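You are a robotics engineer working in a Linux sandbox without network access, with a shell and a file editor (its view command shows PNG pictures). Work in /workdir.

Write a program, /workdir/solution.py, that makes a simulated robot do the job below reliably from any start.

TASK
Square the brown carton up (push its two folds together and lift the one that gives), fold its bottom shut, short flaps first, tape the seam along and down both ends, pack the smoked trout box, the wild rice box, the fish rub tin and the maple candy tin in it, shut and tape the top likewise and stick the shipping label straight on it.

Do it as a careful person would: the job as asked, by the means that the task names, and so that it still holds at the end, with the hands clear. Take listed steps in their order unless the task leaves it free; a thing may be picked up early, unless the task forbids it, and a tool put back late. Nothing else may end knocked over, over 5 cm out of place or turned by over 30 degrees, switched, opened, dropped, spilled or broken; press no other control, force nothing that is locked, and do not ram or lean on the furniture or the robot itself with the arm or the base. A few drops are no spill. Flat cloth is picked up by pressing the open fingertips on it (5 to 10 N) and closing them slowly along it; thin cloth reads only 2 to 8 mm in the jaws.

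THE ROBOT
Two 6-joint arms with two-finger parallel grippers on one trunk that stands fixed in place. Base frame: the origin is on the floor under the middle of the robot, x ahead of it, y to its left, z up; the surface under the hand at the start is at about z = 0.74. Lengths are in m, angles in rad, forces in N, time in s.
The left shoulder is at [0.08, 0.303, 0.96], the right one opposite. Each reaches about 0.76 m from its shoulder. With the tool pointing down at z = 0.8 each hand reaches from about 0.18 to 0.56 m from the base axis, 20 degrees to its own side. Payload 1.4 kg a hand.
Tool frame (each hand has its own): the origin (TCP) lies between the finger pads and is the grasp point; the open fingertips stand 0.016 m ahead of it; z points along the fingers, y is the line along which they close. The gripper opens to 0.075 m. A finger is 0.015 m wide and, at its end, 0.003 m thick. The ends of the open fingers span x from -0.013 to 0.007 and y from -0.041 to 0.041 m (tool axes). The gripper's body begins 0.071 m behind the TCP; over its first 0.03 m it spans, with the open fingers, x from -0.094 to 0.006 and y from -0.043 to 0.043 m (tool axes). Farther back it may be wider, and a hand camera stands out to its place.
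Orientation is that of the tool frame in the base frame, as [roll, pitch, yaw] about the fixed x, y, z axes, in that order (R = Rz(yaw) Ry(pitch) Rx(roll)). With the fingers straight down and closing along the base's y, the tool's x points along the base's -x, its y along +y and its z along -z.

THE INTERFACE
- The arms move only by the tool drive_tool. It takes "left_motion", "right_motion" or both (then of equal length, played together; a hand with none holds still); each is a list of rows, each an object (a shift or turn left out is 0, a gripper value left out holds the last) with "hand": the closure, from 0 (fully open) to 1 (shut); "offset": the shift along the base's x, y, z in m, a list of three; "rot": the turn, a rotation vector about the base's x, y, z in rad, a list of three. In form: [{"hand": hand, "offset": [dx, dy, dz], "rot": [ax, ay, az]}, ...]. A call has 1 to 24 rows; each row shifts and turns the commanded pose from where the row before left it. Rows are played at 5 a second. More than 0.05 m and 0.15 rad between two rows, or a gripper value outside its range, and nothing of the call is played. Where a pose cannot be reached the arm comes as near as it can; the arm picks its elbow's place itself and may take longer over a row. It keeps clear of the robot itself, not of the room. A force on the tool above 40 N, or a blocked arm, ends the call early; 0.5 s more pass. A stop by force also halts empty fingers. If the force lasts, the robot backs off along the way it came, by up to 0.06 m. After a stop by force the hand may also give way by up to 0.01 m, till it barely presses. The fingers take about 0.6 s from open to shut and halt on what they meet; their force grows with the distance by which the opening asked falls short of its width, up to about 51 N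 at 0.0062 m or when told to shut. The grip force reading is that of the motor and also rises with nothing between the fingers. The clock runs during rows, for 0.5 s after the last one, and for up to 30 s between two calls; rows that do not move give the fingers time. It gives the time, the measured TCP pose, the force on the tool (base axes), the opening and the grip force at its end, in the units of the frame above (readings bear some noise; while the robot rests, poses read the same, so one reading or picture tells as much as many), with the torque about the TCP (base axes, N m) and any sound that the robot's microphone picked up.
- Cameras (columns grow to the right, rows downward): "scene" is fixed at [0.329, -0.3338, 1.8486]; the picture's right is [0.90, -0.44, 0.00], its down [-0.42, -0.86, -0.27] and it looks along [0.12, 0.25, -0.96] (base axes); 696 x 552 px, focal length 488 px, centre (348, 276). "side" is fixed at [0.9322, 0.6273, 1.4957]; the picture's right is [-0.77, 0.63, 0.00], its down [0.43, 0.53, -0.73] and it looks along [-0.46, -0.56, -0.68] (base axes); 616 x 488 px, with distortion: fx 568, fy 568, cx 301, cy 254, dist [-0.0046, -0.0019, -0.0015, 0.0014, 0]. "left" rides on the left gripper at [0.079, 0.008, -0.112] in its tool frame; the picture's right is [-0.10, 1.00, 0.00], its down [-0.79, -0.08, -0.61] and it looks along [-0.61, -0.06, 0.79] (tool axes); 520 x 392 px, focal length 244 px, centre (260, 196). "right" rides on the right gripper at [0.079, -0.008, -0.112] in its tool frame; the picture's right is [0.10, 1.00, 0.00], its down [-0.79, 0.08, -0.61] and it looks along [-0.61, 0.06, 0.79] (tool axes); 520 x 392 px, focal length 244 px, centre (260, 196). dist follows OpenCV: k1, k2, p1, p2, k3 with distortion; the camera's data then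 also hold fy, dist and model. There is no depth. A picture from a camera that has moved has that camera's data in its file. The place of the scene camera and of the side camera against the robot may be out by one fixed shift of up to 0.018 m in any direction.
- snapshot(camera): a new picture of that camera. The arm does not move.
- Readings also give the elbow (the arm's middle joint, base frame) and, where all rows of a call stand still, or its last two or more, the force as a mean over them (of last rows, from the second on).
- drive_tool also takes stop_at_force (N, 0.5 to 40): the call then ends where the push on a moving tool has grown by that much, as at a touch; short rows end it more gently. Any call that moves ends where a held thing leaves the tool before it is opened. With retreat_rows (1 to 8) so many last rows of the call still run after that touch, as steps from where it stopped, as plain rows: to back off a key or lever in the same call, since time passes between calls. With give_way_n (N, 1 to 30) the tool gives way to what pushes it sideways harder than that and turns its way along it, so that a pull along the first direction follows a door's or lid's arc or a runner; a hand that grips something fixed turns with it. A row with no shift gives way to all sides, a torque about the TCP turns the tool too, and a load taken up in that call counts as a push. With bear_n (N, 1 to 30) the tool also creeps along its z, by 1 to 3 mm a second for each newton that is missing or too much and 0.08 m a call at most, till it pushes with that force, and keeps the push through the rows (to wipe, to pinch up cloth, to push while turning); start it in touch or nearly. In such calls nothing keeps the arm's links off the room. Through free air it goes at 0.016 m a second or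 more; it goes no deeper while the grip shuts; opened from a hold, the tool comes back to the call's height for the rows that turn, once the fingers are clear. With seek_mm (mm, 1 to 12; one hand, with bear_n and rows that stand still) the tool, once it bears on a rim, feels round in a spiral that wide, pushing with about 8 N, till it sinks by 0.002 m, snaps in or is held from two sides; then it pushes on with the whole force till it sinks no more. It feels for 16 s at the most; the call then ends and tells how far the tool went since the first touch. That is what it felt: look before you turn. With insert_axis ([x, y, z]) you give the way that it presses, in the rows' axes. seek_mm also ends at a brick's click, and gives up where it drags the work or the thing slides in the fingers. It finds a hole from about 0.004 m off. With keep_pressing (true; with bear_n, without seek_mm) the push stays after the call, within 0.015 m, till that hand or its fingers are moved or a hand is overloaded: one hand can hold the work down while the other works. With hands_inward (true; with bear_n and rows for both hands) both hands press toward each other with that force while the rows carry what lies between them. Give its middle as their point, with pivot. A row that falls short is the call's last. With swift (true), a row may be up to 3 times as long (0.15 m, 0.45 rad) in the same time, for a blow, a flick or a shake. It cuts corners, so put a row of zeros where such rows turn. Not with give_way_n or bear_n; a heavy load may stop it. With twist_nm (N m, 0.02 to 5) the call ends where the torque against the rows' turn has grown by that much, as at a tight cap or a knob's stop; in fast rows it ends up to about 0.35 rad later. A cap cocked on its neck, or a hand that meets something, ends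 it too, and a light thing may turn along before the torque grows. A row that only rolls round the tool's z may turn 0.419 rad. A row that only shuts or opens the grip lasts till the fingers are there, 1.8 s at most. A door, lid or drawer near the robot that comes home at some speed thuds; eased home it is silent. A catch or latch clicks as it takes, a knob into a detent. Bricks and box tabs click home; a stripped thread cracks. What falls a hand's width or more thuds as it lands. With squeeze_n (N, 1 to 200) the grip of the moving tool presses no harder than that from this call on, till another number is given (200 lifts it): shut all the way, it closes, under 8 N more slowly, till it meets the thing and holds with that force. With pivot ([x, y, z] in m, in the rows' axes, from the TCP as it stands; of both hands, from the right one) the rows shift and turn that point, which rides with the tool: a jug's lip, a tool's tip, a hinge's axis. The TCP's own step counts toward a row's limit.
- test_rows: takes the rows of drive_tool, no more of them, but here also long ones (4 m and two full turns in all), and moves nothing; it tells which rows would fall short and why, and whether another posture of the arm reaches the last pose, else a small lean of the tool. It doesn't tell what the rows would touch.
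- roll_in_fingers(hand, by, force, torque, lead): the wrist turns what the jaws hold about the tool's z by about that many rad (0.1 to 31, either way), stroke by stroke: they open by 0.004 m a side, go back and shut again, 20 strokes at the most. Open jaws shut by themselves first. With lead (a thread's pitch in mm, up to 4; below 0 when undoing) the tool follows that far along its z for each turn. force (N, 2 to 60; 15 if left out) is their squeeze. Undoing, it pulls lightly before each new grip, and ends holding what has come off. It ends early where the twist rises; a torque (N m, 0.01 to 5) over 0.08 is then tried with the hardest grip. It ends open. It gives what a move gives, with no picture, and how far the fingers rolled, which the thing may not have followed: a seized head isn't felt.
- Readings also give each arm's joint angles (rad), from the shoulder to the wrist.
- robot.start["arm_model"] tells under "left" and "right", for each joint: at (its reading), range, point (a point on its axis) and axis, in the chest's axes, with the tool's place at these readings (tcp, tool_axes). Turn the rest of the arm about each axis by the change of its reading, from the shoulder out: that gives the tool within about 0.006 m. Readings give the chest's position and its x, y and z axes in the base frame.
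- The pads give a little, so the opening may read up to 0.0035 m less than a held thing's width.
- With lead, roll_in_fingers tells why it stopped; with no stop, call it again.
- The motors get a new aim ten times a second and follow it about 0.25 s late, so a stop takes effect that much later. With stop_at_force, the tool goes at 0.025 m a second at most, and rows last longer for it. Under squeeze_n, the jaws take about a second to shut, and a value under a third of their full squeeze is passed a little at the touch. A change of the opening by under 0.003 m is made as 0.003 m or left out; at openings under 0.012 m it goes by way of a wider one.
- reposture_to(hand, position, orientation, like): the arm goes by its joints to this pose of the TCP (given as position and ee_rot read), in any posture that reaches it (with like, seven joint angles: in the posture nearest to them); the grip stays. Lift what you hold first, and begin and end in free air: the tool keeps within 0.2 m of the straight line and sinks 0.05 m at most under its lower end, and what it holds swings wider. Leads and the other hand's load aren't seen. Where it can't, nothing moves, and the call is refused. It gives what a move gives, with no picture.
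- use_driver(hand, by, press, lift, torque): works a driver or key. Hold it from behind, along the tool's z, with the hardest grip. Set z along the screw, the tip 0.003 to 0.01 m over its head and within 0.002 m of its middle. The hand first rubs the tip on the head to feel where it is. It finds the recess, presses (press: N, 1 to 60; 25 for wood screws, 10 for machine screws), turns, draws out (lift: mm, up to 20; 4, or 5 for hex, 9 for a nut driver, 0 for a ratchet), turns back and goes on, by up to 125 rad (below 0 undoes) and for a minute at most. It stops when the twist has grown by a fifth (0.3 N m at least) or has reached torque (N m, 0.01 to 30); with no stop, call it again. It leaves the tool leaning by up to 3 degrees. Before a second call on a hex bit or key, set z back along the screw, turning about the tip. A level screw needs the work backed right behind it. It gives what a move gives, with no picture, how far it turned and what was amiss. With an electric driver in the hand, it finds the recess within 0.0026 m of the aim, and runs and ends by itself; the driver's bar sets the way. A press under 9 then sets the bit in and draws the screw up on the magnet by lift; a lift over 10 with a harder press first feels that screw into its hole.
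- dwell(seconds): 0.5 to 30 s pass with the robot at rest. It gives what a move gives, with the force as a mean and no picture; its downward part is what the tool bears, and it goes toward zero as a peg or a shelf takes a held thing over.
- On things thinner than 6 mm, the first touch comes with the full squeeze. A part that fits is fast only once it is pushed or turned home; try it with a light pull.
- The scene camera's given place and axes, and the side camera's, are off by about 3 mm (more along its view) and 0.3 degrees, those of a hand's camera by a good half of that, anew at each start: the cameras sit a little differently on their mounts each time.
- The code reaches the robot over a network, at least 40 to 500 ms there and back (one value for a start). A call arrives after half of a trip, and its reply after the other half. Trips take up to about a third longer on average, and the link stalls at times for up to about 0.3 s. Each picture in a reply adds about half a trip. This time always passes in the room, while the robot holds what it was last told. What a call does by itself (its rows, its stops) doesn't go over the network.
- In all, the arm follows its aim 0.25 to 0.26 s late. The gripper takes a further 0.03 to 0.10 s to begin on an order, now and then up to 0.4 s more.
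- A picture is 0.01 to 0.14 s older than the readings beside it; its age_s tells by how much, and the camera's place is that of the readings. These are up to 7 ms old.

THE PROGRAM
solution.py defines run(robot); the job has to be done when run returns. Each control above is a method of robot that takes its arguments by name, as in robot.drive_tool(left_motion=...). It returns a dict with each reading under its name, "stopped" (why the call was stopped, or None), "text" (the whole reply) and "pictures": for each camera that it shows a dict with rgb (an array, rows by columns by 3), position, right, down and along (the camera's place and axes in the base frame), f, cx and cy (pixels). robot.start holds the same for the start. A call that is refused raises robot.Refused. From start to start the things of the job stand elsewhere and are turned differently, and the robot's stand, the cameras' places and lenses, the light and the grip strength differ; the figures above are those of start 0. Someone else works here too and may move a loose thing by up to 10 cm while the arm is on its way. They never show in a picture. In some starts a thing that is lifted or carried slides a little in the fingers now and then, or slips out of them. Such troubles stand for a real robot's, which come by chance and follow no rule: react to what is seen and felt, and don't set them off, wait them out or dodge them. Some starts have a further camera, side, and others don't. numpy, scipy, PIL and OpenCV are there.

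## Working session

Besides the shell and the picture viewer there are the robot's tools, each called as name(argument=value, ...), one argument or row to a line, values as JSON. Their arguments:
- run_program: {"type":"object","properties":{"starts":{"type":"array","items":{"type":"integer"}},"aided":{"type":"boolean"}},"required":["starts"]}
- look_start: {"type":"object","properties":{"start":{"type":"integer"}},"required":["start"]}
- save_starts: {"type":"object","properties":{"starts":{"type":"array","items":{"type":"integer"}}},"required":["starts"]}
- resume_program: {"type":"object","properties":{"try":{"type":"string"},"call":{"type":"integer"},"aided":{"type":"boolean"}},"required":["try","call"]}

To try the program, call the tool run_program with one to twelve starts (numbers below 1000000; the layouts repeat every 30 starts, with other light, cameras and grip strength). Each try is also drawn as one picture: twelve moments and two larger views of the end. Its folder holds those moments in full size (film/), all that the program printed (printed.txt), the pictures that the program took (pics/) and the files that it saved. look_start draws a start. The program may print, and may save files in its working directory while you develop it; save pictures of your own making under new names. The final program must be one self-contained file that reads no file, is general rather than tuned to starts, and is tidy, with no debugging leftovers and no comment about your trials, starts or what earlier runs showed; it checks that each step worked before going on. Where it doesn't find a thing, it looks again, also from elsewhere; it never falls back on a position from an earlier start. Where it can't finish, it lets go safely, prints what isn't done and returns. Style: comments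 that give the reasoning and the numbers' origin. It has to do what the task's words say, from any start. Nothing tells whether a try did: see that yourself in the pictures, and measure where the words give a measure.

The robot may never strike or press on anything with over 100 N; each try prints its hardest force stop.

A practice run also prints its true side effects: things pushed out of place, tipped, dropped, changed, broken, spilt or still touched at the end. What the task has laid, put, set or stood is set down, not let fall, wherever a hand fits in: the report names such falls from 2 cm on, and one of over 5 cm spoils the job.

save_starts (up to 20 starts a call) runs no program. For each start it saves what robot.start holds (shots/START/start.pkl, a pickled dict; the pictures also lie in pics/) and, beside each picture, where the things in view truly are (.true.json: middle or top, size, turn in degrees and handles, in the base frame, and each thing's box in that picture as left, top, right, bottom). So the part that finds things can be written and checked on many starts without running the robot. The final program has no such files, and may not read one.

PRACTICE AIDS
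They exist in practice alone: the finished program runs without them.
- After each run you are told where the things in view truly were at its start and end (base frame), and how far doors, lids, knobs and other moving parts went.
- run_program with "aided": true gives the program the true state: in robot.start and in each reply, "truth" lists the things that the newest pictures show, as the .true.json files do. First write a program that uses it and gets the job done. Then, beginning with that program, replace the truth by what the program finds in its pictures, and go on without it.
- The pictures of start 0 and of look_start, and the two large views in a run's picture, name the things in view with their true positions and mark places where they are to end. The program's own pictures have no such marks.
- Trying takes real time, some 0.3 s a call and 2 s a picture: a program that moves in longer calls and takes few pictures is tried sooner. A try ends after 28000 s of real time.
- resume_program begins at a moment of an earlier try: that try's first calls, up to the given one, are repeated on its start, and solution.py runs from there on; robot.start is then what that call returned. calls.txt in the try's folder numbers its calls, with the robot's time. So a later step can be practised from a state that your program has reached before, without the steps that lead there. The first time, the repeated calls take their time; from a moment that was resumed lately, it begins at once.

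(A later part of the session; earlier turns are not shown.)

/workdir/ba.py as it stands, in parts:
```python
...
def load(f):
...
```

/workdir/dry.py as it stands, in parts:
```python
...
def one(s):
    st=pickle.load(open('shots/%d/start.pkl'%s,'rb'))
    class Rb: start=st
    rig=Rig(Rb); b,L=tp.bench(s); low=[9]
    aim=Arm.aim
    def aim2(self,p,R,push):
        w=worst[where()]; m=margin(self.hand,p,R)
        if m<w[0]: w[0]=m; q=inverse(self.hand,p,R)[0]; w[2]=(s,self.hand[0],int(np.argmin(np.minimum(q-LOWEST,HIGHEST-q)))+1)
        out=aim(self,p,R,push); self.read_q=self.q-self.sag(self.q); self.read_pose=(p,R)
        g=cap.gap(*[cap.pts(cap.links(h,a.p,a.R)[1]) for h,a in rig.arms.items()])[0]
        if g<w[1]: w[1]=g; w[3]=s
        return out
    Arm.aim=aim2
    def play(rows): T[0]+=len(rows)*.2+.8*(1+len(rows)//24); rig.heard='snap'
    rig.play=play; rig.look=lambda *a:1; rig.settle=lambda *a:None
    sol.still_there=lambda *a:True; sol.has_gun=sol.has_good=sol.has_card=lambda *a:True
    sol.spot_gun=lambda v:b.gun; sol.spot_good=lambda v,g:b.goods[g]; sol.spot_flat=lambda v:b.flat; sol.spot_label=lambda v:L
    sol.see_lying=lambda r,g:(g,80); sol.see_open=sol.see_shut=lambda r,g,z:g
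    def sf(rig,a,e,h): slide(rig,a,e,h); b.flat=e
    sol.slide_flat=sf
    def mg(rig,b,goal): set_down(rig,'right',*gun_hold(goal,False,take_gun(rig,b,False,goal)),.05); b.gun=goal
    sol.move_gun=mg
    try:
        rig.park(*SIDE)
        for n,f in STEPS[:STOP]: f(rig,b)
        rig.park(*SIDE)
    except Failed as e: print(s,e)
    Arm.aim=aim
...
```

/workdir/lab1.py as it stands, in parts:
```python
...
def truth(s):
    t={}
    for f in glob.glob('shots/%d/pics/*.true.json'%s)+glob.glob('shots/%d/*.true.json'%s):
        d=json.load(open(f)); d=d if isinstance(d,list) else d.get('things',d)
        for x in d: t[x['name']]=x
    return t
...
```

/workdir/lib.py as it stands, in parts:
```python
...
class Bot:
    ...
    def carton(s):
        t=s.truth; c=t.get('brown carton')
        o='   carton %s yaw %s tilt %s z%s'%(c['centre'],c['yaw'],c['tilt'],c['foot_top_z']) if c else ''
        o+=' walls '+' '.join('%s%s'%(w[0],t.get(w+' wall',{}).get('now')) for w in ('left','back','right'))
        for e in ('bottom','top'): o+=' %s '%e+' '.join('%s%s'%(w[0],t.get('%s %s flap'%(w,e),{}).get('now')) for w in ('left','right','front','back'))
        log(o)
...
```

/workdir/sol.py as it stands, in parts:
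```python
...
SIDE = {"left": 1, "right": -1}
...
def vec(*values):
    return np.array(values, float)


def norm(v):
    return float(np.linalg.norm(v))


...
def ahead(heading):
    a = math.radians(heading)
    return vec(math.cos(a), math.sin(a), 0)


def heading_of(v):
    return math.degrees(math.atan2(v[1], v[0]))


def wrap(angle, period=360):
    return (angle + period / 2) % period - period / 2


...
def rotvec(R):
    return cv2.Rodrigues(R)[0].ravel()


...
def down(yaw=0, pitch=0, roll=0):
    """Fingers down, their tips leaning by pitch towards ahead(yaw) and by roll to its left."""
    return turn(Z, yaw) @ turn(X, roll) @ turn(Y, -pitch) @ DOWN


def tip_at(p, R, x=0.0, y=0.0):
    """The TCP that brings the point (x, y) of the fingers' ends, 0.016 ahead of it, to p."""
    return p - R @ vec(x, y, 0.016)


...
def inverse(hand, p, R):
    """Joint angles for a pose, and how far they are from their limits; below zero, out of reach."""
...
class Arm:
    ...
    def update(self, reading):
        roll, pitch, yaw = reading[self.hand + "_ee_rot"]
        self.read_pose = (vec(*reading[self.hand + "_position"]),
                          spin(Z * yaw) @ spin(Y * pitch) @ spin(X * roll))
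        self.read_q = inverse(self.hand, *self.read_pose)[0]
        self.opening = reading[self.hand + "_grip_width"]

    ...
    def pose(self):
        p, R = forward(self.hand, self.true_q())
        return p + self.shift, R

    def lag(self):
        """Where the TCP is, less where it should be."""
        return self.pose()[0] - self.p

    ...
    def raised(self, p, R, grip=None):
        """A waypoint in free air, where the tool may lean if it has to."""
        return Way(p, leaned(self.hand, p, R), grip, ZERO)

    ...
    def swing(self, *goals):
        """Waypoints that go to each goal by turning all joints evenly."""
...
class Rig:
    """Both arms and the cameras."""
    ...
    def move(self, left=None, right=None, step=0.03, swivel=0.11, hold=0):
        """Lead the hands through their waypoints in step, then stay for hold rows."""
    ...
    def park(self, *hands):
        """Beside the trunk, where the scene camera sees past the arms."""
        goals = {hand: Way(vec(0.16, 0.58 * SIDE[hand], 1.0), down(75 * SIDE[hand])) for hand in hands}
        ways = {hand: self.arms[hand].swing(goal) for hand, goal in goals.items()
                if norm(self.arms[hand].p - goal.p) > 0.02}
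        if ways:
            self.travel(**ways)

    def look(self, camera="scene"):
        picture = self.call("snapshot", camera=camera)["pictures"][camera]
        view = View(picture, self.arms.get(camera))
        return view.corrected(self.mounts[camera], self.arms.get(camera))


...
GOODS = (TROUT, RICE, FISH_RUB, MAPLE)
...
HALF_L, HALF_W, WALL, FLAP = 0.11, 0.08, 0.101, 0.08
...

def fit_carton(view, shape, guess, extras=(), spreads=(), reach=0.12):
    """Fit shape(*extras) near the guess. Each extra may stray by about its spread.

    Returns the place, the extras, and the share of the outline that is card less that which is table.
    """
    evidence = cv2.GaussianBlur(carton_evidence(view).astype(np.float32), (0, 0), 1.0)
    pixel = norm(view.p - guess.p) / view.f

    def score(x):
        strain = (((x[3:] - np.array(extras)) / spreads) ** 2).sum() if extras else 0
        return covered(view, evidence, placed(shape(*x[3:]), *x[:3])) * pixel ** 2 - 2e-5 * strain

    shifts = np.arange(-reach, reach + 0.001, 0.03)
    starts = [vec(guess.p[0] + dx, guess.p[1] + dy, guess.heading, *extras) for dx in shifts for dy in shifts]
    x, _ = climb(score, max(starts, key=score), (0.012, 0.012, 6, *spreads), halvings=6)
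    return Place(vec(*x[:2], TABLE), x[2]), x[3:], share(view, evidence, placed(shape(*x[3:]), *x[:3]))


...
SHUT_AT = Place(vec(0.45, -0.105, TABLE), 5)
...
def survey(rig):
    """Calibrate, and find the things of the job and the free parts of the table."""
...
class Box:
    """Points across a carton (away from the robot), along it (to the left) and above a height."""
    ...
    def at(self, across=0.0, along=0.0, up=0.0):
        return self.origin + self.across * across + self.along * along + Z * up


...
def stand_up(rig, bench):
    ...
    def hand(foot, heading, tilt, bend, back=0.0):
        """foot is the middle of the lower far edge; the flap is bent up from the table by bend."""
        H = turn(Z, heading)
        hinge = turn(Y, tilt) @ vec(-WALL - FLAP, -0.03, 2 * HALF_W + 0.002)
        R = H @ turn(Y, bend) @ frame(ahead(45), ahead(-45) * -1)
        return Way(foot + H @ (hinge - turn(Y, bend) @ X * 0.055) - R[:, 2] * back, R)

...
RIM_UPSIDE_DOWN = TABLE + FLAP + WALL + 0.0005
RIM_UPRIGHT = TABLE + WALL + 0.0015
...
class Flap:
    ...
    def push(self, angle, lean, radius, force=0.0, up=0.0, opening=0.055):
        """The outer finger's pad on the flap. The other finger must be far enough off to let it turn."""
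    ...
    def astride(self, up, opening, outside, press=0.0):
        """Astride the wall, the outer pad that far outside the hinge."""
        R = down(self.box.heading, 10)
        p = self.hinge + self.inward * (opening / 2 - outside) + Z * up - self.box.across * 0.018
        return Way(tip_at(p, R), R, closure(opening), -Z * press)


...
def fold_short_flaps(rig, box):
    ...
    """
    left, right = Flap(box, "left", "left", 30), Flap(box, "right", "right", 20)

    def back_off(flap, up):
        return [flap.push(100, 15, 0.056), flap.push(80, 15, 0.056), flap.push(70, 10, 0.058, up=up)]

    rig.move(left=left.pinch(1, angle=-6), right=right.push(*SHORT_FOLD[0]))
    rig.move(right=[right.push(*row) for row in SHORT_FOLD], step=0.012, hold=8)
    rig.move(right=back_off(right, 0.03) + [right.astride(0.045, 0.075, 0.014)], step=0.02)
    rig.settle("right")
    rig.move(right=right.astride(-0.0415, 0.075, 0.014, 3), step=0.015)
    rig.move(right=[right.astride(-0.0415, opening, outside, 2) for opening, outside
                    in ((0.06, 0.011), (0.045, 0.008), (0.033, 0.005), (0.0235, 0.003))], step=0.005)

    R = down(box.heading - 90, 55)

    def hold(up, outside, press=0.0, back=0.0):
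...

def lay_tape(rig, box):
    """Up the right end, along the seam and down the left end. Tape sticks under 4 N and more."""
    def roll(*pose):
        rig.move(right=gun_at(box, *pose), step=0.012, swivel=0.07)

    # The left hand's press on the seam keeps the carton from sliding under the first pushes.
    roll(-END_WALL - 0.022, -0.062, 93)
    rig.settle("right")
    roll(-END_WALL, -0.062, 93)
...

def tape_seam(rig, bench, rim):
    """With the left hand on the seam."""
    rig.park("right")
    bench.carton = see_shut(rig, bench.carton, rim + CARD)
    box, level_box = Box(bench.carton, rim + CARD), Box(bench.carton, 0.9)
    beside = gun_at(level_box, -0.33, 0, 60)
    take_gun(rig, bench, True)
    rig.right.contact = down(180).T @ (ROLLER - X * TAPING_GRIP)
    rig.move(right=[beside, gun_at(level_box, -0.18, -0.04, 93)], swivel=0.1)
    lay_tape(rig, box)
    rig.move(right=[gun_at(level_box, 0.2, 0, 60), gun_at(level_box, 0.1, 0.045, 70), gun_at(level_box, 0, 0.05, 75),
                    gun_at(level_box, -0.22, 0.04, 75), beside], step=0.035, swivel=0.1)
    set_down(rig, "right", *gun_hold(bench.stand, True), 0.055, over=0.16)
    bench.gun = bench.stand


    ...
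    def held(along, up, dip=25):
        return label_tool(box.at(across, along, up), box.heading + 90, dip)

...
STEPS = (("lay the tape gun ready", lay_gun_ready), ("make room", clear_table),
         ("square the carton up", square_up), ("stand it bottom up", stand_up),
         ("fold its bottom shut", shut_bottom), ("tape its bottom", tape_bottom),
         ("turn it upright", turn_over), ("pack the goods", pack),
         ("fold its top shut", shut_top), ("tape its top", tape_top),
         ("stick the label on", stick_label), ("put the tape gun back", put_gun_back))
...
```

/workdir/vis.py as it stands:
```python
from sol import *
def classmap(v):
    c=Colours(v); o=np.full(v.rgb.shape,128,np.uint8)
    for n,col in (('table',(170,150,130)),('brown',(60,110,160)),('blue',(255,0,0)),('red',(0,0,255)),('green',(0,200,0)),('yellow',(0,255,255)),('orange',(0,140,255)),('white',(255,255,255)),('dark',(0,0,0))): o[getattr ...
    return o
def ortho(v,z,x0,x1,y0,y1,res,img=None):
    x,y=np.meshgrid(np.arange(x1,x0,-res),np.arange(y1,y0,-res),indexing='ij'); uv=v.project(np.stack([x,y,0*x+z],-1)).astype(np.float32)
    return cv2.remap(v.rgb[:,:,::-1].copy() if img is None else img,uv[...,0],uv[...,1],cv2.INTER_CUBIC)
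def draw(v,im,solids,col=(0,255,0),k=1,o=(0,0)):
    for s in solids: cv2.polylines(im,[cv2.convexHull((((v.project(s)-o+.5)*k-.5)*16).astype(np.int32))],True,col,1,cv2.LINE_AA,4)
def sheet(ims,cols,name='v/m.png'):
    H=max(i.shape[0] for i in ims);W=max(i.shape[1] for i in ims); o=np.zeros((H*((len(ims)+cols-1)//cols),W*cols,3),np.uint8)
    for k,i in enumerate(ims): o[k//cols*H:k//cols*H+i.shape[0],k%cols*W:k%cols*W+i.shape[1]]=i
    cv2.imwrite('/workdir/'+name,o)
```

```bash
cd /workdir && grep -n "standpath\|flip" runs/022_start0/solution.py st.py | head; sed -n 46,70p st.py; sed -n 1471p sol.py; sed -n 1474p sol.py; sed -n 1768p sol.py; head -12 runs/080_start2/calls.txt; cat runs/080_start2/printed.txt | head
```

```text
st.py:34:def pinchR(h,e,a,flip):
st.py:35:    return rot(Z,h*D)@rot(Y,e*D)@frame(hv(a),y=flip*Z)
st.py:36:def standpath(o,h,goal,hg,a,flip,yo=-.03):
st.py:39:        H=rot(Z,hh*D); R=pinchR(hh,e,a,flip)
st.py:50:    pre,path,post=standpath(o,h,goal,hg,45,-1)
def tube(b):
    t=b.truth; c=t['brown carton']
    log('   tube',c['centre'],c['yaw'],c['tilt'],'walls',t['left wall']['now'],'ax',t['left wall']['axis'],' B',[t.get(w+' bottom flap',{}).get('now') for w in ('left','right','front','back')],' T',[t.get(w+' top flap',{}).get('now') for w in ('left','right','front','back')])
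def standup(b,o,h,goal,hg):
    pre,path,post=standpath(o,h,goal,hg,45,-1)
    P,R=pre[0]
    b.move(right=[(b.h['right'].P+Z*.06,None,0),(P+V(0,-.03,.09),R,0),pre[0]]); b.settle('right')
    b.move(right=[pre[1]],step=.015); b.show('at flap'); tube(b); b.snap('side')
    b.move(right=[(None,None,1)]); b.show('pinch'); tube(b)
    for i,p in enumerate(path):
        b.move(right=[p],step=.02,turn=.08); b.show(i,['right']); tube(b)
        if i in (2,4): b.snap('side')
    b.move(right=[(None,None,.5)]); b.move(right=post); tube(b)
def tubepose(b):
    t=b.truth; l,r=V(*t['left wall']['centre']),V(*t['right wall']['centre']); c=(l+r)/2; d=l-r
    return V(c[0],c[1],c[2]+.0505),np.arctan2(d[1],d[0])/D-90
def shortflaps(b,c,h,e=.03):
    H=rot(Z,h*D)
    def at(hand,th,r,F=0,gap=0):
        s=SIDE[hand]; R=H@down(-90*s,np.interp(th,(0,15,70),(65,65,30))); u=-s*H@Y
        n=u*np.cos(th*D)-Z*np.sin(th*D); d=u*np.sin(th*D)+Z*np.cos(th*D)
        return (tipat(c-Z*.004-u*(.11+e*.1)-s*e*H@X+d*r-n*(.004+gap),R,V(-.005,0,.016)),R,1,n*F)
    def two(*ks,**k): b.move(**{hd:[at(hd,*a) for a in ks] for hd in SIDE},**k)
    two((0,.06,0,.06),(0,.06,0,.015),step=.04,turn=.14); b.settle('left','right'); b.show('out'); tube(b)
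    for th in (3,8,14,20,30,45,70,90,110,125,135):
    rig.move(left=back_off(left, 0.07) + [hold(0.1, 0.012, back=0.06)], step=0.025)
    rig.move(right=[right.astride(*row) for row in ((-0.04, 0.045, 0.008), (-0.035, 0.07, 0.014), (0.1, 0.07, 0.014))], step=0.02)
    rig.travel(right=rig.right.swing(held(-0.1, 0.13, 35)) + [held(-0.04, 0.09)])
1 3.6 s drive_tool
2 3.8 s snapshot
3 7.2 s drive_tool
4 7.4 s snapshot
5 10.2 s drive_tool
6 10.3 s snapshot
7 14.0 s drive_tool
8 14.2 s snapshot
9 18.6 s drive_tool
10 18.8 s snapshot
11 21.2 s drive_tool
12 21.5 s snapshot
```

```bash
cd /workdir && cat cl.py | head -70; cat runs/079_start0/solution.py
```

```text
from pk import *
def tube(b):
    t=b.truth; c=t['brown carton']; e=b.mem.get('end','bottom')
    log('   tube',c['centre'],c['yaw'],c['tilt'],'walls',t['left wall']['now'],' B',[t.get(w+' %s flap'%e,{}).get('now') for w in ('left','right','front','back')])
import st,fl,gn
st.tube=fl.tube=gn.tube=tube
PATH=((0,5,.062,0),(15,10,.062,1.5),(30,14,.062,2.5),(45,18,.062,3),(60,20,.062,3),(75,20,.062,3),(90,20,.06,3),(105,18,.058,3.5),(120,12,.056,4))
def shorts(b,c,h,goal,hg):
    def fl2(c,h): return Flap(c,h,'left','left',0,30),Flap(c,h,'right','right',0,20)
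    L,R=fl2(c,h)
    b.move(left=[L.pinch(.3,.06)],right=[R.pinch(.3,.06)],step=.04,turn=.14); b.settle('left','right')
    b.move(left=[L.pinch(.3)],right=[R.pinch(.3)]); b.move(left=[L.pinch(1)],right=[R.pinch(1)]); b.show('pinch'); tube(b)
    c,h=goal,hg; L,R=fl2(c,h); m=hv(h+90); u=hv(h)
    b.move(left=[L.pinch(1,.003)],right=[R.pinch(1,.003)],step=.015,turn=.05); b.move(left=[L.pinch(1)],right=[R.pinch(1)]); b.settle('left','right'); b.show('moved'); tube(b); log(shape(b))
    b.move(left=[L.pinch(1,th=-6)],right=[R.push(0,5,r=.062)])
    b.move(right=[R.push(t,ln,r=r,F=F) for t,ln,r,F in PATH],step=.012,hold=8); tube(b)
    b.move(right=[R.push(t,ln,r=.056,F=0) for t,ln in ((100,15),(80,15))]+[R.push(70,10,F=0,up=.03),clamp(R,.045,.075,.014)],step=.02); b.settle('right'); tube(b)
    b.move(right=[clamp(R,-.0415,.075,.014,3)],step=.015); b.show('deep'); tube(b)
    b.move(right=[clamp(R,-.0415,w,o,2) for w,o in ((.06,.011),(.045,.008),(.033,.005),(.0235,.003))],step=.005); b.show('sq'); tube(b); b.snap('side')
    b.move(left=[L.push(0,5,r=.062)])
    b.move(left=[L.push(t,ln,r=r,F=F) for t,ln,r,F in PATH+((130,8,.056,4.5),)],step=.012,hold=15); b.show('L'); tube(b); b.snap('side')
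    Rh=down(h-90,55); w=.035
    def hold(z,out,F,back=0): return (tipat(c+u*(-.084-out+w/2)+m*(.068+back)+Z*z,Rh,V(.002,0,.016)),Rh,1-w/.075,F)
    b.move(left=[L.push(t,ln,r=.056,F=0) for t,ln in ((100,15),(80,15))]+[L.push(70,10,F=0,up=.07),hold(.10,.012,O,.06)],step=.025); b.settle('left')
    b.move(left=[hold(.045,.012,O),hold(.02,.008,O),hold(-.006,.004,-Z*4),hold(-.006,0,-Z*4)],step=.012); b.show('hold'); tube(b)
    unclamp(b,R); tube(b); b.snap('side'); log(shape(b))
def takegun(b,c,h):
    H,yaw=gunpose(b); P=H+hv(yaw)*GS; R=down(yaw+180); m=hv(h+90)
    b.move(right=[(P+Z*.17+Y*-.04,down(20),.3),(P+Z*.17,R),(P+Z*.06,R)],step=.04,turn=.14); b.settle('right'); b.move(right=[(P,R,.3)]); b.move(right=[(None,None,1)])
    b.h['right'].carry=(4.2,V(.06,0,0)); b.h['right'].at=V(.176,.04,0)
    b.move(right=[(P+Z*.16,None)],step=.02)
    b.move(right=[gtool(V(c[0],c[1],.9)-m*.32-X*.04,m,60),gtool(V(c[0],c[1],.87)-m*.17,m,93)],step=.03,turn=.1); b.settle('right'); gshow(b,c,h,'pre')
def tape(b,c,h):
    m=hv(h+90); u=hv(h)
    def k(s,z,al,Fm=0,Fz=0): return gtool(c+m*s+Z*z+u*.008,m,al,m*Fm+Z*Fz)
    def go(*a,**kw):
        b.move(right=[k(*a)],step=.012,turn=.07,**kw); gshow(b,c,h,a[:2]); tube(b)
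    go(-.14,-.055,93); go(-.118,-.055,93); go(-.116,-.055,93,7); b.snap('side'); go(-.116,-.025,93,7,1); go(-.116,.0,90,6.5,1)
    go(-.116,.01,86,1,1); go(-.11,.028,80); go(-.085,.024,75); go(-.085,.012,75,1,-7); go(-.06,.012,75,.5,-7); go(-.03,.012,75,.5,-7); b.snap('side')
    P=b.h['left'].P
    b.move(left=[(None,None,None,O),(P+m*.02+Z*.015,None),(P+m*.14+Z*.05,None),(V(.44,.42,1.10),down(-10,45),1)]); tube(b)
    go(.04,.012,58,.5,-7); go(.105,.012,35,.5,-6.5); go(.125,.014,25,.5,0); go(.15,.005,3); go(.15,-.036,3)
    R=down(-10,28,-22)
    def hold(z,F=O,s=.01): return (tipat(c+m*s+Z*z,R,V(0,0,.016)),R,1,F)
    via=[(c+m*.22+Z*.21,down(-10,45,-10)),(c+m*.04+Z*.15,down(-10,42,-18))]
    b.move(left=via+[hold(.03)],step=.035); b.settle('left'); b.move(left=[hold(0),hold(0,-Z*12)],step=.012); b.show('hold')
    go(.138,-.036,3); go(.12,-.036,3,-3,0); go(.12,-.07,3,-3,-1); b.show(); b.snap('side')
    go(.14,-.07,3,0,0)
    b.move(left=[hold(0)]+via[::-1]+[(V(.44,.42,1.10),down(-10,45))],step=.035)
    go(.145,-.06,30); go(.16,-.06,55); go(.2,-.06,55); go(.25,-.06,55); b.snap('side'); b.snap('scene')
def putgun(b,c,h):
    H,yaw=V(.24,-.23,.769),-72; P=H+hv(yaw)*GS; R=down(yaw+180); m=hv(h+90); c=V(c[0],c[1],.90)
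    b.move(right=[gtool(c+m*.2,m,60),gtool(c+Z*.01,m,75),gtool(c-m*.22+Z*.01,m,75),gtool(c-m*.32-X*.04,m,60),(P+Z*.16,R),(P+Z*.03,R)],step=.035,turn=.1)
    b.settle('right'); b.move(right=[(P,R)],step=.012)
    b.h['right'].carry=(0,O); b.h['right'].at=V(0,0,.012); b.move(right=[(P,R)]); b.move(right=[(None,None,.3)]); b.move(right=[(P+Z*.17,R),(P+Z*.17-Y*.05,down(60,10))],turn=.14)
def labR(d,be): return frame(hv(d)*np.cos(be*D)-Z*np.sin(be*D),x=hv(d+90))
def lab(b):
    t=b.truth['shipping label']; log('   label',t['centre'],t['yaw'],t['tilt'],t['foot_top_z'])
import sys; sys.path.insert(0,'/workdir')
from cl import *
def run(robot):
  try:
    b=Rig(robot,'/workdir/runs/078_start0/state_393.pkl')
    c,h=V(.448,-.115,.845),3; m=hv(h+90); u=hv(h); T=c-u*.03
    def at(s,z,be,g=None): R=labR(h+90,be); return (tipat(T+m*s+Z*z,R,V(0,0,.016)),R,g)
    b.move(right=jpath(b,'right',at(-.10,.12,35)),step=.04,turn=.14)
    b.move(right=[at(-.04,.09,25)]); b.settle('right'); b.show('over'); b.snap('scene'); b.snap('side'); lab(b)
    for s,z in ((-.035,.06),(-.04,.045),(-.045,.03),(-.048,.015),(-.049,.006)):
        b.move(right=[at(s,z,25)],step=.008); b.show((s,z)); lab(b)
    b.snap('side'); b.snap('right')
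    R=down(-10,28,-22)
    def hold(z,F=O,s=.025): return (tipat(T+m*s+Z*z,R,V(0,0,.016)),R,1,F)
    via=[(c+m*.22+Z*.21,down(-10,45,-10)),(c+m*.04+Z*.15,down(-10,42,-18))]
    b.move(left=via+[hold(.03)],step=.035); b.settle('left'); b.move(left=[hold(0),hold(0,-Z*8)],step=.012); b.show('hold'); lab(b); b.snap('side')
    b.move(right=[at(-.049,.012,25,.85)]); b.show('open'); lab(b); b.snap('right')
    for s,z in ((-.06,.012),(-.075,.013),(-.09,.016),(-.12,.03)):
        b.move(right=[at(s,z,25)],step=.008); b.show((s,z)); lab(b)
    b.snap('side'); b.snap('right')
    b.move(left=[hold(0)]+via[::-1],step=.035); b.snap('side'); b.snap('scene'); lab(b)
  except Exception:
    import traceback; log(traceback.format_exc()[-300:])
```

```bash
cd /workdir && sed -i 's/frame(ahead(45), ahead(-45) \* -1)/frame(ahead(45), ahead(-45))/' parts/70_erect.py && ./mk && cat > /tmp/a.py <<'E'
from sol import *
np.set_printoptions(precision=2,suppress=True)
for rim in (RIM_UPSIDE_DOWN,RIM_UPRIGHT):
    box=Box(SHUT_AT,rim)
    for pit in (55,45,65):
      R=down(box.heading-90,pit)
      for up,out,back in ((.1,.012,.06),(.1,.012,0),(.08,.012,.06),(.07,.012,.06),(.045,.012,0),(.02,.008,0),(-.006,0,0)):
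        p=tip_at(box.at(-HALF_W - 0.004 - out + 0.035 / 2, 0.068 + back, up),R,.002)
        q,m=inverse('left',p,R); print(round(rim,2),pit,up,back,q,round(m,2))
E
./py /tmp/a.py; grep -n "def hold" -B3 -A4 gn.py fl.py runs/057*/solution.py | head -50
```

```text
0.92 55 0.1 0.06 [-0.51  0.05  0.2   0.65 -0.74  0.7 ] 0.79
0.92 55 0.1 0 [-0.64  0.17  0.08  0.56 -0.66  0.57] 0.88
0.92 55 0.08 0.06 [-0.51  0.05  0.27  0.57 -0.74  0.7 ] 0.79
0.92 55 0.07 0.06 [-0.51  0.06  0.31  0.53 -0.74  0.7 ] 0.79
0.92 55 0.045 0 [-0.64  0.2   0.27  0.34 -0.66  0.57] 0.88
0.92 55 0.02 0 [-0.64  0.24  0.32  0.25 -0.66  0.58] 0.88
0.92 55 -0.006 0 [-0.62  0.29  0.36  0.17 -0.67  0.59] 0.87
0.92 45 0.1 0.06 [-0.57  0.14 -0.    0.88 -0.59  0.74] 0.66
0.92 45 0.1 0 [-0.7   0.29 -0.16  0.84 -0.53  0.62] 0.7
0.92 45 0.08 0.06 [-0.57  0.14  0.08  0.8  -0.59  0.74] 0.74
0.92 45 0.07 0.06 [-0.57  0.14  0.12  0.76 -0.59  0.74] 0.78
0.92 45 0.045 0 [-0.7   0.28  0.06  0.62 -0.53  0.62] 0.92
0.92 45 0.02 0 [-0.69  0.31  0.12  0.53 -0.53  0.63] 1
0.92 45 -0.006 0 [-0.67  0.35  0.17  0.45 -0.54  0.64] 1.0
0.92 65 0.1 0.06 [-0.45 -0.02  0.39  0.36 -0.89  0.62] 0.64
0.92 65 0.1 0 [-0.6   0.1   0.3   0.24 -0.78  0.48] 0.76
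0.92 65 0.08 0.06 [-0.45 -0.01  0.46  0.28 -0.89  0.62] 0.64
0.92 65 0.07 0.06 [-0.45  0.    0.49  0.24 -0.89  0.62] 0.64
0.92 65 0.045 0 [-0.6   0.15  0.46  0.02 -0.78  0.48] 0.76
0.92 65 0.02 0 [-0.59  0.2   0.51 -0.07 -0.79  0.48] 0.75
0.92 65 -0.006 0 [-0.58  0.28  0.53 -0.16 -0.8   0.5 ] 0.74
0.84 55 0.1 0.06 [-0.51  0.1   0.46  0.33 -0.74  0.7 ] 0.79
0.84 55 0.1 0 [-0.64  0.22  0.34  0.25 -0.66  0.57] 0.88
0.84 55 0.08 0.06 [-0.51  0.13  0.52  0.25 -0.74  0.7 ] 0.79
0.84 55 0.07 0.06 [-0.51  0.15  0.54  0.21 -0.74  0.7 ] 0.79
0.84 55 0.045 0 [-0.64  0.31  0.46  0.04 -0.66  0.57] 0.88
0.84 55 0.02 0 [-0.64  0.37  0.49 -0.05 -0.66  0.58] 0.88
0.84 55 -0.006 0 [-0.62  0.46  0.49 -0.13 -0.67  0.59] 0.87
0.84 45 0.1 0.06 [-0.57  0.16  0.29  0.57 -0.59  0.74] 0.94
0.84 45 0.1 0 [-0.7   0.3   0.14  0.52 -0.53  0.62] 1
0.84 45 0.08 0.06 [-0.57  0.18  0.35  0.49 -0.59  0.74] 0.94
0.84 45 0.07 0.06 [-0.57  0.19  0.38  0.45 -0.59  0.74] 0.94
0.84 45 0.045 0 [-0.7   0.36  0.28  0.32 -0.53  0.62] 1
0.84 45 0.02 0 [-0.69  0.41  0.32  0.23 -0.53  0.63] 1
0.84 45 -0.006 0 [-0.67  0.48  0.33  0.16 -0.54  0.64] 1.0
0.84 65 0.1 0.06 [-0.45  0.07  0.63  0.04 -0.89  0.62] 0.64
0.84 65 0.1 0 [-0.6   0.19  0.52 -0.07 -0.78  0.48] 0.76
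0.84 65 0.08 0.06 [-0.45  0.11  0.67 -0.05 -0.89  0.62] 0.64
0.84 65 0.07 0.06 [-0.45  0.14  0.7  -0.09 -0.89  0.62] 0.64
0.84 65 0.045 0 [-0.6   0.31  0.62 -0.3  -0.78  0.48] 0.76
0.84 65 0.02 0 [-0.59  0.39  0.64 -0.39 -0.79  0.48] 0.75
0.84 65 -0.006 0 [-0.58  0.48  0.63 -0.47 -0.8   0.5 ] 0.74
gn.py-78-    b.move(left=[(None,None,None,O),(P+m*.02+Z*.015,None),(P+m*.14+Z*.05,None),(V(.44,.42,1.10),down(-10,45),1)]); tube(b)
gn.py-79-    go(.04,.012,58,.5,-7); go(.105,.012,35,.5,-6.5); go(.125,.014,25,.5,0); go(.14,.005,3); go(.14,-.015,3)
gn.py-80-    R=down(-10,35,-22)
gn.py:81:    def hold(z,F=O,s=.02): return (tipat(c+m*s+Z*z,R,V(0,0,.016)),R,1,F)
gn.py-82-    b.move(left=[(c+m*.22+Z*.21,down(-10,45,-10)),hold(.14,s=.04),hold(.03)],step=.035); b.settle('left'); b.move(left=[hold(0),hold(0,-Z*14)],step=.012); b.show('hold'); b.snap('side')
gn.py-83-    go(.122,-.015,3); go(.12,-.015,3,-7,0,left=[hold(0,-Z*14+m*1.5)]); go(.12,-.055,3,-7,-1); b.show(); b.snap('side')
gn.py-84-    go(.122,-.055,3,0,0,left=[hold(0,-Z*14)])
gn.py-85-    b.move(left=[hold(0),hold(.14,s=.04),(c+m*.22+Z*.21,down(-10,45,-10)),(V(.44,.42,1.10),down(-10,45))],step=.035)
--
runs/057_start0/solution.py-11-    unclamp(b,f); tube(b)
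runs/057_start0/solution.py-12-    c,h,_=shape(b); m=hv(h+90); u=hv(h); log(c,h)
runs/057_start0/solution.py-13-    R=down(h-90,55); w=.035
runs/057_start0/solution.py:14:    def hold(z,out,F): return (tipat(c+u*(-.084-out+w/2)+m*.068+Z*z,R,V(.002,0,.016)),R,1-w/.075,F)
runs/057_start0/solution.py-15-    F=Flap(c,h,'far','right',.06,25)
runs/057_start0/solution.py-16-    b.move(left=[(None,None,1-w/.075)]); b.move(left=[hold(.045,.008,O),hold(.02,.006,O),hold(-.006,.004,-Z*4),hold(-.006,0,-Z*4)],step=.012); b.show('hold'); tube(b)
runs/057_start0/solution.py-17-    b.move(right=[F.push(-12,-30,F=0,up=.05)],step=.04); b.settle('right'); b.move(right=[F.push(-8,-30,F=0)]); b.show('far'); tube(b); b.snap('side')
runs/057_start0/solution.py-18-    for th,f in ((8,4),(15,8),(25,10),(35,10),(50,10),(70,10),(90,10)):
```

```bash
cd /workdir && df -h . | tail -1 && du -sh runs && ./py - <<'E'
import pickle,json
d=pickle.load(open('/workdir/runs/079_start0/'+sorted(f for f in __import__('os').listdir('/workdir/runs/079_start0') if f.startswith('state'))[-1],'rb'))
print(type(d), d.keys() if hasattr(d,'keys') else len(d))
t=d['truth'] if 'truth' in d else None
if t:
    for k,v in t.items(): print(k,{a:b for a,b in v.items() if a not in('box',)})
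E
ls runs/079_start0/pics | head -20; tail -3 runs/079_start0/calls.txt
```

```text
/dev/vda        252G  2.4G   79G   3% /
796M	runs
<class 'dict'> dict_keys(['cmd', 'n', 'mem', 'truth', 'r'])
brown carton {'name': 'brown carton', 'centre': [0.529, -0.111, 0.792], 'size': [0.22, 0.101, 0.004], 'yaw': -87.0, 'tilt': 90, 'foot_top_z': [0.742, 0.843]}
smoked trout box {'name': 'smoked trout box', 'centre': [0.435, -0.123, 0.759], 'size': [0.12, 0.052, 0.028], 'yaw': -178.0, 'tilt': 4, 'foot_top_z': [0.743, 0.775]}
inside {'name': 'brown carton inside', 'top': [0.448, -0.115, 0.748], 'size': [0.208, 0.148], 'yaw': -87.0}
wild rice box {'name': 'wild rice box', 'centre': [0.446, -0.121, 0.791], 'size': [0.1, 0.05, 0.036], 'yaw': -177.0, 'tilt': 4, 'foot_top_z': [0.772, 0.811]}
fish rub tin {'name': 'fish rub tin', 'centre': [0.405, -0.055, 0.767], 'size': [0.053, 0.053, 0.039], 'yaw': 72.0, 'tilt': 0, 'foot_top_z': [0.747, 0.786]}
maple candy tin {'name': 'maple candy tin', 'centre': [0.485, -0.043, 0.767], 'size': [0.053, 0.053, 0.039], 'yaw': -90.0, 'tilt': 0, 'foot_top_z': [0.747, 0.786]}
shipping label {'name': 'shipping label', 'centre': [0.411, -0.119, 0.845], 'size': [0.076, 0.114, 0.0], 'yaw': 5.0, 'tilt': 0, 'foot_top_z': [0.845, 0.846]}
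back bottom flap {'name': 'brown carton back bottom flap', 'centre': [0.407, -0.117, 0.742], 'handles': [[0.441, -0.151, 0.742]], 'moves': 'turns', 'axis': [0.06, -1.0, 0.0], 'pivot': [0.366, -0.12, 0.742], 'now': 90.0, 'shut_open': [90.0, 0.0]}
back wall {'name': 'brown carton back wall', 'centre': [0.366, -0.12, 0.792], 'moves': 'turns', 'axis': [0.0, 0.0, -1.0], 'pivot': [0.373, -0.23, 0.792], 'now': 90.3, 'shut_open': [90.0, 0.0]}
front bottom flap {'name': 'brown carton front bottom flap', 'centre': [0.489, -0.112, 0.742], 'handles': [[0.455, -0.078, 0.742]], 'moves': 'turns', 'axis': [-0.06, 1.0, 0.0], 'pivot': [0.53, -0.11, 0.742], 'now': 90.0, 'shut_open': [90.0, 0.0]}
left bottom flap {'name': 'brown carton left bottom flap', 'centre': [0.444, -0.044, 0.745], 'handles': [[0.421, -0.078, 0.745]], 'moves': 'turns', 'axis': [-1.0, -0.06, 0.0], 'pivot': [0.442, -0.003, 0.746], 'now': 89.7, 'shut_open': [90.0, 0.0]}
left wall {'name': 'brown carton left wall', 'centre': [0.442, -0.004, 0.792], 'moves': 'turns', 'axis': [0.0, 0.0, -1.0], 'pivot': [0.362, -0.01, 0.792], 'now': 89.7, 'shut_open': [90.0, 0.0]}
back top flap {'name': 'brown carton back top flap', 'centre': [0.406, -0.118, 0.843], 'handles': [[0.438, -0.116, 0.843]], 'moves': 'turns', 'axis': [-0.05, 1.0, 0.0], 'pivot': [0.366, -0.12, 0.843], 'now': 90.2, 'shut_open': [90.0, 0.0]}
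front top flap {'name': 'brown carton front top flap', 'centre': [0.488, -0.113, 0.843], 'handles': [[0.456, -0.115, 0.843]], 'moves': 'turns', 'axis': [0.05, -1.0, 0.0], 'pivot': [0.529, -0.111, 0.843], 'now': 90.1, 'shut_open': [90.0, 0.0]}
left top flap {'name': 'brown carton left top flap', 'centre': [0.444, -0.045, 0.839], 'handles': [[0.446, -0.077, 0.839]], 'moves': 'turns', 'axis': [1.0, 0.05, 0.0], 'pivot': [0.442, -0.004, 0.839], 'now': 89.9, 'shut_open': [90.0, 0.0]}
blue tape gun {'name': 'blue tape gun', 'centre': [0.286, -0.311, 0.769], 'size': [0.307, 0.125, 0.058], 'yaw': -70.0, 'tilt': 0, 'foot_top_z': [0.74, 0.798], 'handles': [[0.238, -0.229, 0.769]]}
label feeder {'name': 'label feeder', 'centre': [0.408, -0.485, 0.777], 'size': [0.12, 0.118, 0.075], 'yaw': -65.0, 'tilt': 0, 'foot_top_z': [0.74, 0.815]}
right wall {'name': 'brown carton right wall', 'centre': [0.453, -0.227, 0.792], 'moves': 'turns', 'axis': [0.0, 0.0, -1.0], 'pivot': [0.533, -0.221, 0.792], 'now': 89.7, 'shut_open': [90.0, 0.0]}
right bottom flap {'name': 'brown carton right bottom flap', 'centre': [0.452, -0.183, 0.745], 'handles': [[0.475, -0.149, 0.745]], 'moves': 'turns', 'axis': [1.0, 0.06, 0.0], 'pivot': [0.454, -0.224, 0.746], 'now': 89.7, 'shut_open': [90.0, 0.0]}
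right top flap {'name': 'brown carton right top flap', 'centre': [0.451, -0.187, 0.836], 'handles': [[0.449, -0.155, 0.834]], 'moves': 'turns', 'axis': [-1.0, -0.05, 0.0], 'pivot': [0.453, -0.227, 0.839], 'now': 94.1, 'shut_open': [90.0, 0.0]}
465_side.json
465_side.png
469_scene.json
469_scene.png
470_side.json
470_side.png
476_side.json
476_side.png
477_right.json
477_right.png
481_side.json
481_side.png
483_right.json
483_right.png
488_side.json
488_side.png
489_right.json
489_right.png
491_side.json
491_side.png
418 755.1 s drive_tool
419 755.4 s snapshot
420 755.9 s snapshot
```

```bash
cd /workdir && cat > dev.py <<'E'
# Development harness: records every call, logs moves against the truth, replays records for resuming.
import sys,os,pickle,traceback,copy,time,glob
import numpy as np, cv2
import sol
from sol import *
class Diverged(BaseException): pass
def pack_reply(r):
    r=dict(r)
    if r.get('pictures'): r['pictures']={k:dict(v,rgb=cv2.imencode('.png',np.asarray(v['rgb']),[cv2.IMWRITE_PNG_COMPRESSION,1])[1]) for k,v in r['pictures'].items()}
    return r
def unpack_reply(r):
    r=dict(r)
    if r.get('pictures'): r['pictures']={k:dict(v,rgb=cv2.imdecode(v['rgb'],1)) for k,v in r['pictures'].items()}
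    return r
def load(d):
    """all records of a run, with those of the runs that it resumed"""
    out={}
    with open(d+'/rec.pkl','rb') as f:
        while True:
            try: x=pickle.load(f)
            except Exception: break
            if x[0]=='parent': out.update({n:v for n,v in load(x[1]).items() if n<=x[2]})
            else: out[x[0]]=x[1:]
    return out
def same(a,b):
    if isinstance(a,dict): return isinstance(b,dict) and a.keys()==b.keys() and all(same(a[k],b[k]) for k in a)
    if isinstance(a,list): return isinstance(b,list) and len(a)==len(b) and all(map(same,a,b))
    if isinstance(a,float): return abs(a-b)<TOL[0]
    return a==b
TOL=[2e-4]
class Refused(Exception): pass
class Proxy:
    def __init__(s,robot,rec=None,upto=0,n=0,out=None):
        s.robot,s.rec,s.upto,s.n,s.out=robot,rec,upto,n,out
        s.Refused=robot.Refused if robot else Refused
        s.start=unpack_reply(rec[0][2]) if rec else robot.start
        s.truth={}; s.time=0; s.note(s.start)
        if out and not rec: s.write((0,'start',{},pack_reply(s.start)))
    def write(s,x):
        with open(s.out,'ab') as f: pickle.dump(x,f)
    def note(s,r):
        s.time=r.get('time',s.time)
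        if 'truth' in r: s.truth={t['name'].replace('brown carton ',''):t for t in r['truth']}
    def __getattr__(s,c):
        if c not in('drive_tool','snapshot','dwell'): raise AttributeError(c)
        def f(**a):
            if s.n<s.upto:
                c0,a0,r=s.rec[s.n+1]
                if not s.robot and (c0!=c or not same(a0,a)): raise Diverged()
                r=unpack_reply(r)
            elif not s.robot: raise Diverged()
            else:
                r=getattr(s.robot,c)(**a); s.write((s.n+1,c,a,pack_reply(r)))
            s.n+=1; s.note(r); return r
        return f
LOG=['log.txt']
def log(*a):
    with open(LOG[0],'a') as f: print(*a,file=f)
def where(depth=2,skip=('move','play','travel','roll','call','look','wrapped','settle','park','let_go')):
    f=sys._getframe(depth); o=[]
    while f and len(o)<1:
        if f.f_code.co_filename.endswith('sol.py') and f.f_code.co_name not in skip and f.f_code.co_name[0]!='<': o.append('%s:%d'%(f.f_code.co_name,f.f_lineno))
        f=f.f_back
    return '<'.join(o)
def mm(v): return ','.join('%d'%round(x*1e3) for x in v)
def carton(T):
    """true middle, heading"""
    if 'left wall' in T and 'right wall' in T:
        l,r=vec(*T['left wall']['centre']),vec(*T['right wall']['centre'])
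        return (l+r)/2,wrap(heading_of(l-r)-90,180)
def state(T):
    c=carton(T); o=''
    if c: o='c %s h%.1f t%d w%.0f'%(mm(c[0]),c[1],T.get('brown carton',{}).get('tilt',-1),T['left wall']['now'])
    for e in('bottom','top'):
        a=[T.get('%s %s flap'%(w,e),{}).get('now') for w in('left','right','front','back')]
        if any(x is not None and abs(x)>1.5 for x in a) and not all(x is None or abs(x-90)<1.5 for x in a): o+=' %s[%s]'%(e[0].upper(),' '.join('-' if x is None else '%.0f'%x for x in a))
    return o
def thing(T,n):
    t=T.get(n)
    return '%s y%d t%d'%(mm(t['handles'][0] if 'handles' in t else t['centre']),t['yaw'],t['tilt']) if t else '-'
def show(x):
    if isinstance(x,Place): return '%s h%.1f'%(mm(x.p[:2]),x.heading)
    if isinstance(x,(tuple,list,np.ndarray)): return '('+' '.join(map(show,x))+')'
    if isinstance(x,(float,np.floating)): return '%.3g'%x
    return str(x)
def instrument(px):
    M=Rig.move; last=['']
    def wrapped(self,left=None,right=None,*a,**k):
        n0=px.n; h0=len(self.heard)
        try: return M(self,left,right,*a,**k)
        finally:
            w=where(); o='%d %.0fs %s'%(px.n,px.time,w)+('*' if sys._getframe(1).f_code.co_name=='settle' else '')
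            for h,ways in(('left',left),('right',right)):
                if ways is not None: A=self.arms[h]; o+=' %s[%s r%.0f w%.1f]'%(h[0].upper(),mm(A.lag()),math.degrees(norm(rotvec(A.pose()[1]@A.R.T))),A.opening*1e3)
            s=state(px.truth)
            if any(k in w for k in('gun','set_down','lay_tape','tape_seam')): s+=' G '+thing(px.truth,'blue tape gun')
            if 'label' in w: s+=' Lb '+thing(px.truth,'shipping label')
            if any(k in w for k in('good','inside')): s+=' | '+' | '.join(thing(px.truth,g.name) for g in GOODS)
            if s!=last[0]: o+=' '+s
            last[0]=s; log(o,self.heard[h0:].replace('\n',' ')[:60])
    Rig.move=wrapped
    def spy(name,true):
        F=getattr(sol,name)
        def wrapped(*a,**k):
            r=F(*a,**k); log('%d  = %s %s %s'%(px.n,name,show(r),true(*a))); return r
        setattr(sol,name,wrapped)
    spy('spot_good',lambda v,g:'%s %s T %s'%(v.hand or'',g.name[:5],thing(px.truth,g.name)))
    spy('spot_gun',lambda v:'%s T %s'%(v.hand or'',thing(px.truth,'blue tape gun')))
    spy('spot_label',lambda v:'%s T %s'%(v.hand or'',thing(px.truth,'shipping label')))
    def flat(v):
        t=px.truth.get('brown carton'); return 'T %s h%d'%(mm((vec(*t['centre'])-.08*ahead(t['yaw']+180))[:2]),wrap(t['yaw']+90)) if t else ''
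    spy('spot_flat',flat); spy('fit_carton',lambda *a:'T '+state(px.truth))
    for n in('still_there',)+tuple(getattr(sol,n).__name__ for n in dir(sol) if n.startswith('is_') and n!='is_tin'): spy(n,lambda *a:'')
    A=sol.adjust
    def adjust(views):
        key='/workdir/v/adj_%x.pkl'%int(sum(int(v.rgb[::7,::7].sum())*(i+1) for i,v in enumerate(views)))
        r=pickle.load(open(key,'rb')) if os.path.exists(key) else A(views); pickle.dump(r,open(key,'wb'))
        log('  = adjust miss %.2f scene %s'%(r[1],mm(r[0][0,:3])),*[np.degrees(r[0][i,6:12]).round(1) for i in(1,2)]); return r
    sol.adjust=adjust
def go(px,ck=None,stop=99,save=None,after=None):
    instrument(px)
    try:
        if ck: k0,px.n,rig,bench=pickle.load(open(ck,'rb')); rig.robot=px
        else: rig=Rig(px); k0=0; bench=survey(rig)
        for k,(name,step) in enumerate(STEPS):
            if k<k0: continue
            if save: rig.robot=None; pickle.dump((k,px.n,rig,bench),open(save,'wb')); rig.robot=px
            if k>=stop: break
            log('== %d %s (call %d, %.0f s)'%(k,name,px.n,px.time)); step(rig,bench)
        else: rig.park(*SIDE)
        if after: after(rig,bench)
        log('== END',px.n,px.time); ok='ok'
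    except Failed as e:
        ok='FAILED %s @%s'%(e,' '.join('%s:%d'%(f.name,f.lineno) for f in traceback.extract_tb(e.__traceback__)[1:] if f.name not in('wrapped','move','play'))); log('==',px.n,ok)
    except Exception: ok=traceback.format_exc()[-500:]; log(ok)
    if px.robot:
        print(px.n,ok[:200])
        if ok!='ok':
            for cam in('scene','side'):
                try: px.snapshot(camera=cam)
                except Exception: pass
def run(robot,stop=99,after=None):
    """resume/START.pkl, if there, says what to resume"""
    start=os.getcwd().split('_start')[-1]; cfg='/workdir/resume/%s.pkl'%start
    if robot.start['time']>0:
        parent,upto,ck=pickle.load(open(cfg,'rb')); px=Proxy(robot,load(parent),upto,out='rec.pkl'); px.write(('parent',parent,upto)); go(px,ck,stop,after=after)
    else: go(Proxy(robot,out='rec.pkl'),None,stop,after=after)
E
cat > rp.py <<'E'
# rp.py RUN[_startS] [N]: replay offline with the current sol.py up to the first changed call (or N); prepares resume/S.pkl; log in v/rp.log
import dev,sys,glob,pickle,os
a=sys.argv[1].split('_'); d=glob.glob('/workdir/runs/%s_start%s'%(a[0].zfill(3),a[1] if a[1:] else '*'))[0]; s=d.split('_start')[1]
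rec=dev.load(d); N=int(sys.argv[2]) if sys.argv[2:] else max(rec)
if sys.argv[3:]: dev.TOL[0]=float(sys.argv[3])
dev.LOG[0]='/workdir/v/rp%s.log'%s; open(dev.LOG[0],'w'); ck='/workdir/resume/ck%s.pkl'%s
if os.path.exists(ck): os.remove(ck)
px=dev.Proxy(None,rec,N)
try: dev.go(px,save=ck); print('program ended at',px.n)
except dev.Diverged:
    import traceback; print('stops in',' '.join('%s:%d'%(f.name,f.lineno) for f in traceback.extract_tb(sys.exc_info()[2]) if f.filename.endswith('sol.py')))
pickle.dump((d,px.n,ck if os.path.exists(ck) else None),open('/workdir/resume/%s.pkl'%s,'wb')); print(os.path.basename(d),'call',px.n,'of',max(rec))
E
mkdir -p resume; cat > devsol.py <<'E'
import sys; sys.path.insert(0,'/workdir')
import dev
def run(robot): dev.run(robot,STOP)
STOP=99
E
python3 - <<'E'
import re
p='/workdir/parts/75_flaps.py'; s=open(p).read()
s=s.replace("""    def back_off(flap, up):
        return [flap.push(100, 15, 0.056), flap.push(80, 15, 0.056), flap.push(70, 10, 0.058, up=up)]
""","""    def back_off(arm, flap, up):
        return [flap.push(100, 15, 0.056), flap.push(80, 15, 0.056), arm.raised(*flap.push(70, 10, 0.058, up=up)[:3])]
""").replace("back_off(right, 0.03)","back_off(rig.right, right, 0.03)").replace("back_off(left, 0.07)","back_off(rig.left, left, 0.07)")
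s=s.replace("""    rig.move(right=[right.astride(*row) for row in ((-0.04, 0.045, 0.008), (-0.035, 0.07, 0.014), (0.1, 0.07, 0.014))], step=0.02)""",
"""    rig.move(right=[right.astride(-0.04, 0.045, 0.008), right.astride(-0.035, 0.07, 0.014), right.astride(0.03, 0.07, 0.014),
                    rig.right.raised(*right.astride(0.1, 0.07, 0.014)[:3])], step=0.02)""")
open(p,'w').write(s)
p='/workdir/parts/88_label.py'; s=open(p).read()
s=s.replace("rig.right.swing(held(-0.1, 0.13, 35)) + [held(-0.04, 0.09)])","rig.right.swing(held(-0.1, 0.13, 35), held(-0.04, 0.09)))")
open(p,'w').write(s)
E
./mk; timeout 560 ./py dry.py 12 0 8 21 9 18 10 16 22 2>&1 | tail -20
```

```text
Traceback (most recent call last):
  File "/workdir/dry.py", line 42, in <module>
    for s in (map(int,sys.argv[2:]) if sys.argv[2:] else range(30)): T[0]=0; one(s)
                                                                             ~~~^^^
  File "/workdir/dry.py", line 37, in one
    for n,f in STEPS[:STOP]: f(rig,b)
                             ~^^^^^^^
  File "/workdir/sol.py", line 1141, in lay_gun_ready
    move_gun(rig, bench, bench.stand)
    ~~~~~~~~^^^^^^^^^^^^^^^^^^^^^^^^^
  File "/workdir/dry.py", line 33, in mg
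    def mg(rig,b,goal): set_down(rig,'right',*gun_hold(goal,False,take_gun(rig,b,False,goal)),.05); b.gun=goal
                                                                  ~~~~~~~~^^^^^^^^^^^^^^^^^^
  File "/workdir/sol.py", line 1085, in take_gun
    bench.gun = find(rig, "tape gun", spot_gun, "right", [bench.gun.p])
                                                          ^^^^^^^^^^^
AttributeError: 'NoneType' object has no attribute 'p'
```

```bash
cd /workdir && cat tp.py | head -40; cp devsol.py solution.py; sed -i 's/STOP=99/STOP=4/' solution.py; cat solution.py
```

```text
# offline test of the planners on the true layouts
from tv import *
from vis import *
def bench(s):
    T=tr(s); v=View(pickle.load(open('shots/%d/start.pkl'%s,'rb'))['pictures']['scene'],None)
    P=lambda k,a=0:Place(at_height(T[k]['centre'],TABLE),T[k]['yaw']+a)
    b=Bench.__new__(Bench); f=spot_flat(v)
    if 'brown carton' in T: c=P('brown carton',90); f=Place(c.p-.08*ahead(c.heading+90),wrap(c.heading))
    g=T.get('blue tape gun'); b.flat=f; b.gun=b.gun_home=Place(at_height(g['handles'][0],TABLE),g['yaw']) if g else None
    b.goods={g:P(g.name) for g in GOODS if g.name in T}
    c=Colours(v); tb=sample(c.table,v.project(GRID))>.5; e=np.nonzero(tb.mean(1)>.12)[0].min(); top=(GRID[...,0]>=GRID[e,0,0])&(abs(GRID[...,1])<.72); b.inside=gaps_to(~top)
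    L=P('shipping label',90) if 'shipping label' in T else Place(vec(.55,-.52,TABLE),0)
    lf=(sample(c.warm,v.project(GRID))>.38)&(sample(c.light,v.project(GRID))>.3)&(GRID[...,0]>.55)&(abs(GRID[...,1])<.2); lf=footprint([GRID[ndimage.binary_opening(lf&~(gaps_to(footprint(put(FLAT_SHAPE,f)))<.02),iterations=1)]])
    b.fixed=footprint(put([block(.06,.062,0,0)+X*.026,block(.057,.038,0,0)],L))|lf
    return b,L
def show(b,extra,s):
    im=np.full(GRID.shape,255,np.uint8); im[b.inside<0]=200; im[footprint(b.flat_sweep())]=(200,230,240); im[footprint(put(FLAT_SHAPE,b.flat))]=(110,160,200); im[b.fixed]=60
    for so,col in extra: im[footprint(so)]=col
    im=im[::-1,::-1].copy(); cv2.putText(im,str(s),(3,14),0,.5,(0,0,255),1); return im
if __name__=='__main__':
  ims=[]
  for s in range(30):
    b,L=bench(s); t0=time.time(); ex=[(b.solids_of_goods(),(190,190,255))]; o=''
    try:
        g=b.gun_stand(); ex.append((put(GUN_PLAN,g),(255,100,0))); o+='gun %s %d room %.3f'%(g.p[:2].round(2),g.heading,room(b.gaps(b.flat_sweep()+put(shut(TABLE),SHUT_AT)),g.p,g.heading,GUN_DISCS))
    except Failed as e: o+=str(e)
    keep=np.minimum(gaps_to(footprint(b.flat_sweep()))-.01,GRID[...,1]-GOODS_FROM_Y)
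    for _ in range(8):
        todo=[g for g,p in b.goods.items() if room(keep,p.p,p.heading,discs_of(g))<0 or not best_hold(b,g,p,True)]
        if not todo: break
        for g in todo:
            h=best_hold(b,g,b.goods[g],False)
            if h: break
        else: o+=' STUCK %s'%[g.name for g in todo]; break
        try: b.goods[g]=spot_for(b,g,h,keep); o+=' %s(p%d%s)'%(g.name[:4],h.pitch,'' if is_tin(g) else ' y%d'%wrap(h.yaw,180))
        except Failed as e: o+=str(e); break
    ex.append((b.solids_of_goods(),(0,0,200))); ims.append(show(b,ex,s)); print(s,o,'%.1fs'%(time.time()-t0))
  sheet(ims,5)
import sys; sys.path.insert(0,'/workdir')
import dev
def run(robot): dev.run(robot,STOP)
STOP=4
```

```bash
cd /workdir && cp devsol.py solution.py
```

```text
(no output)
```

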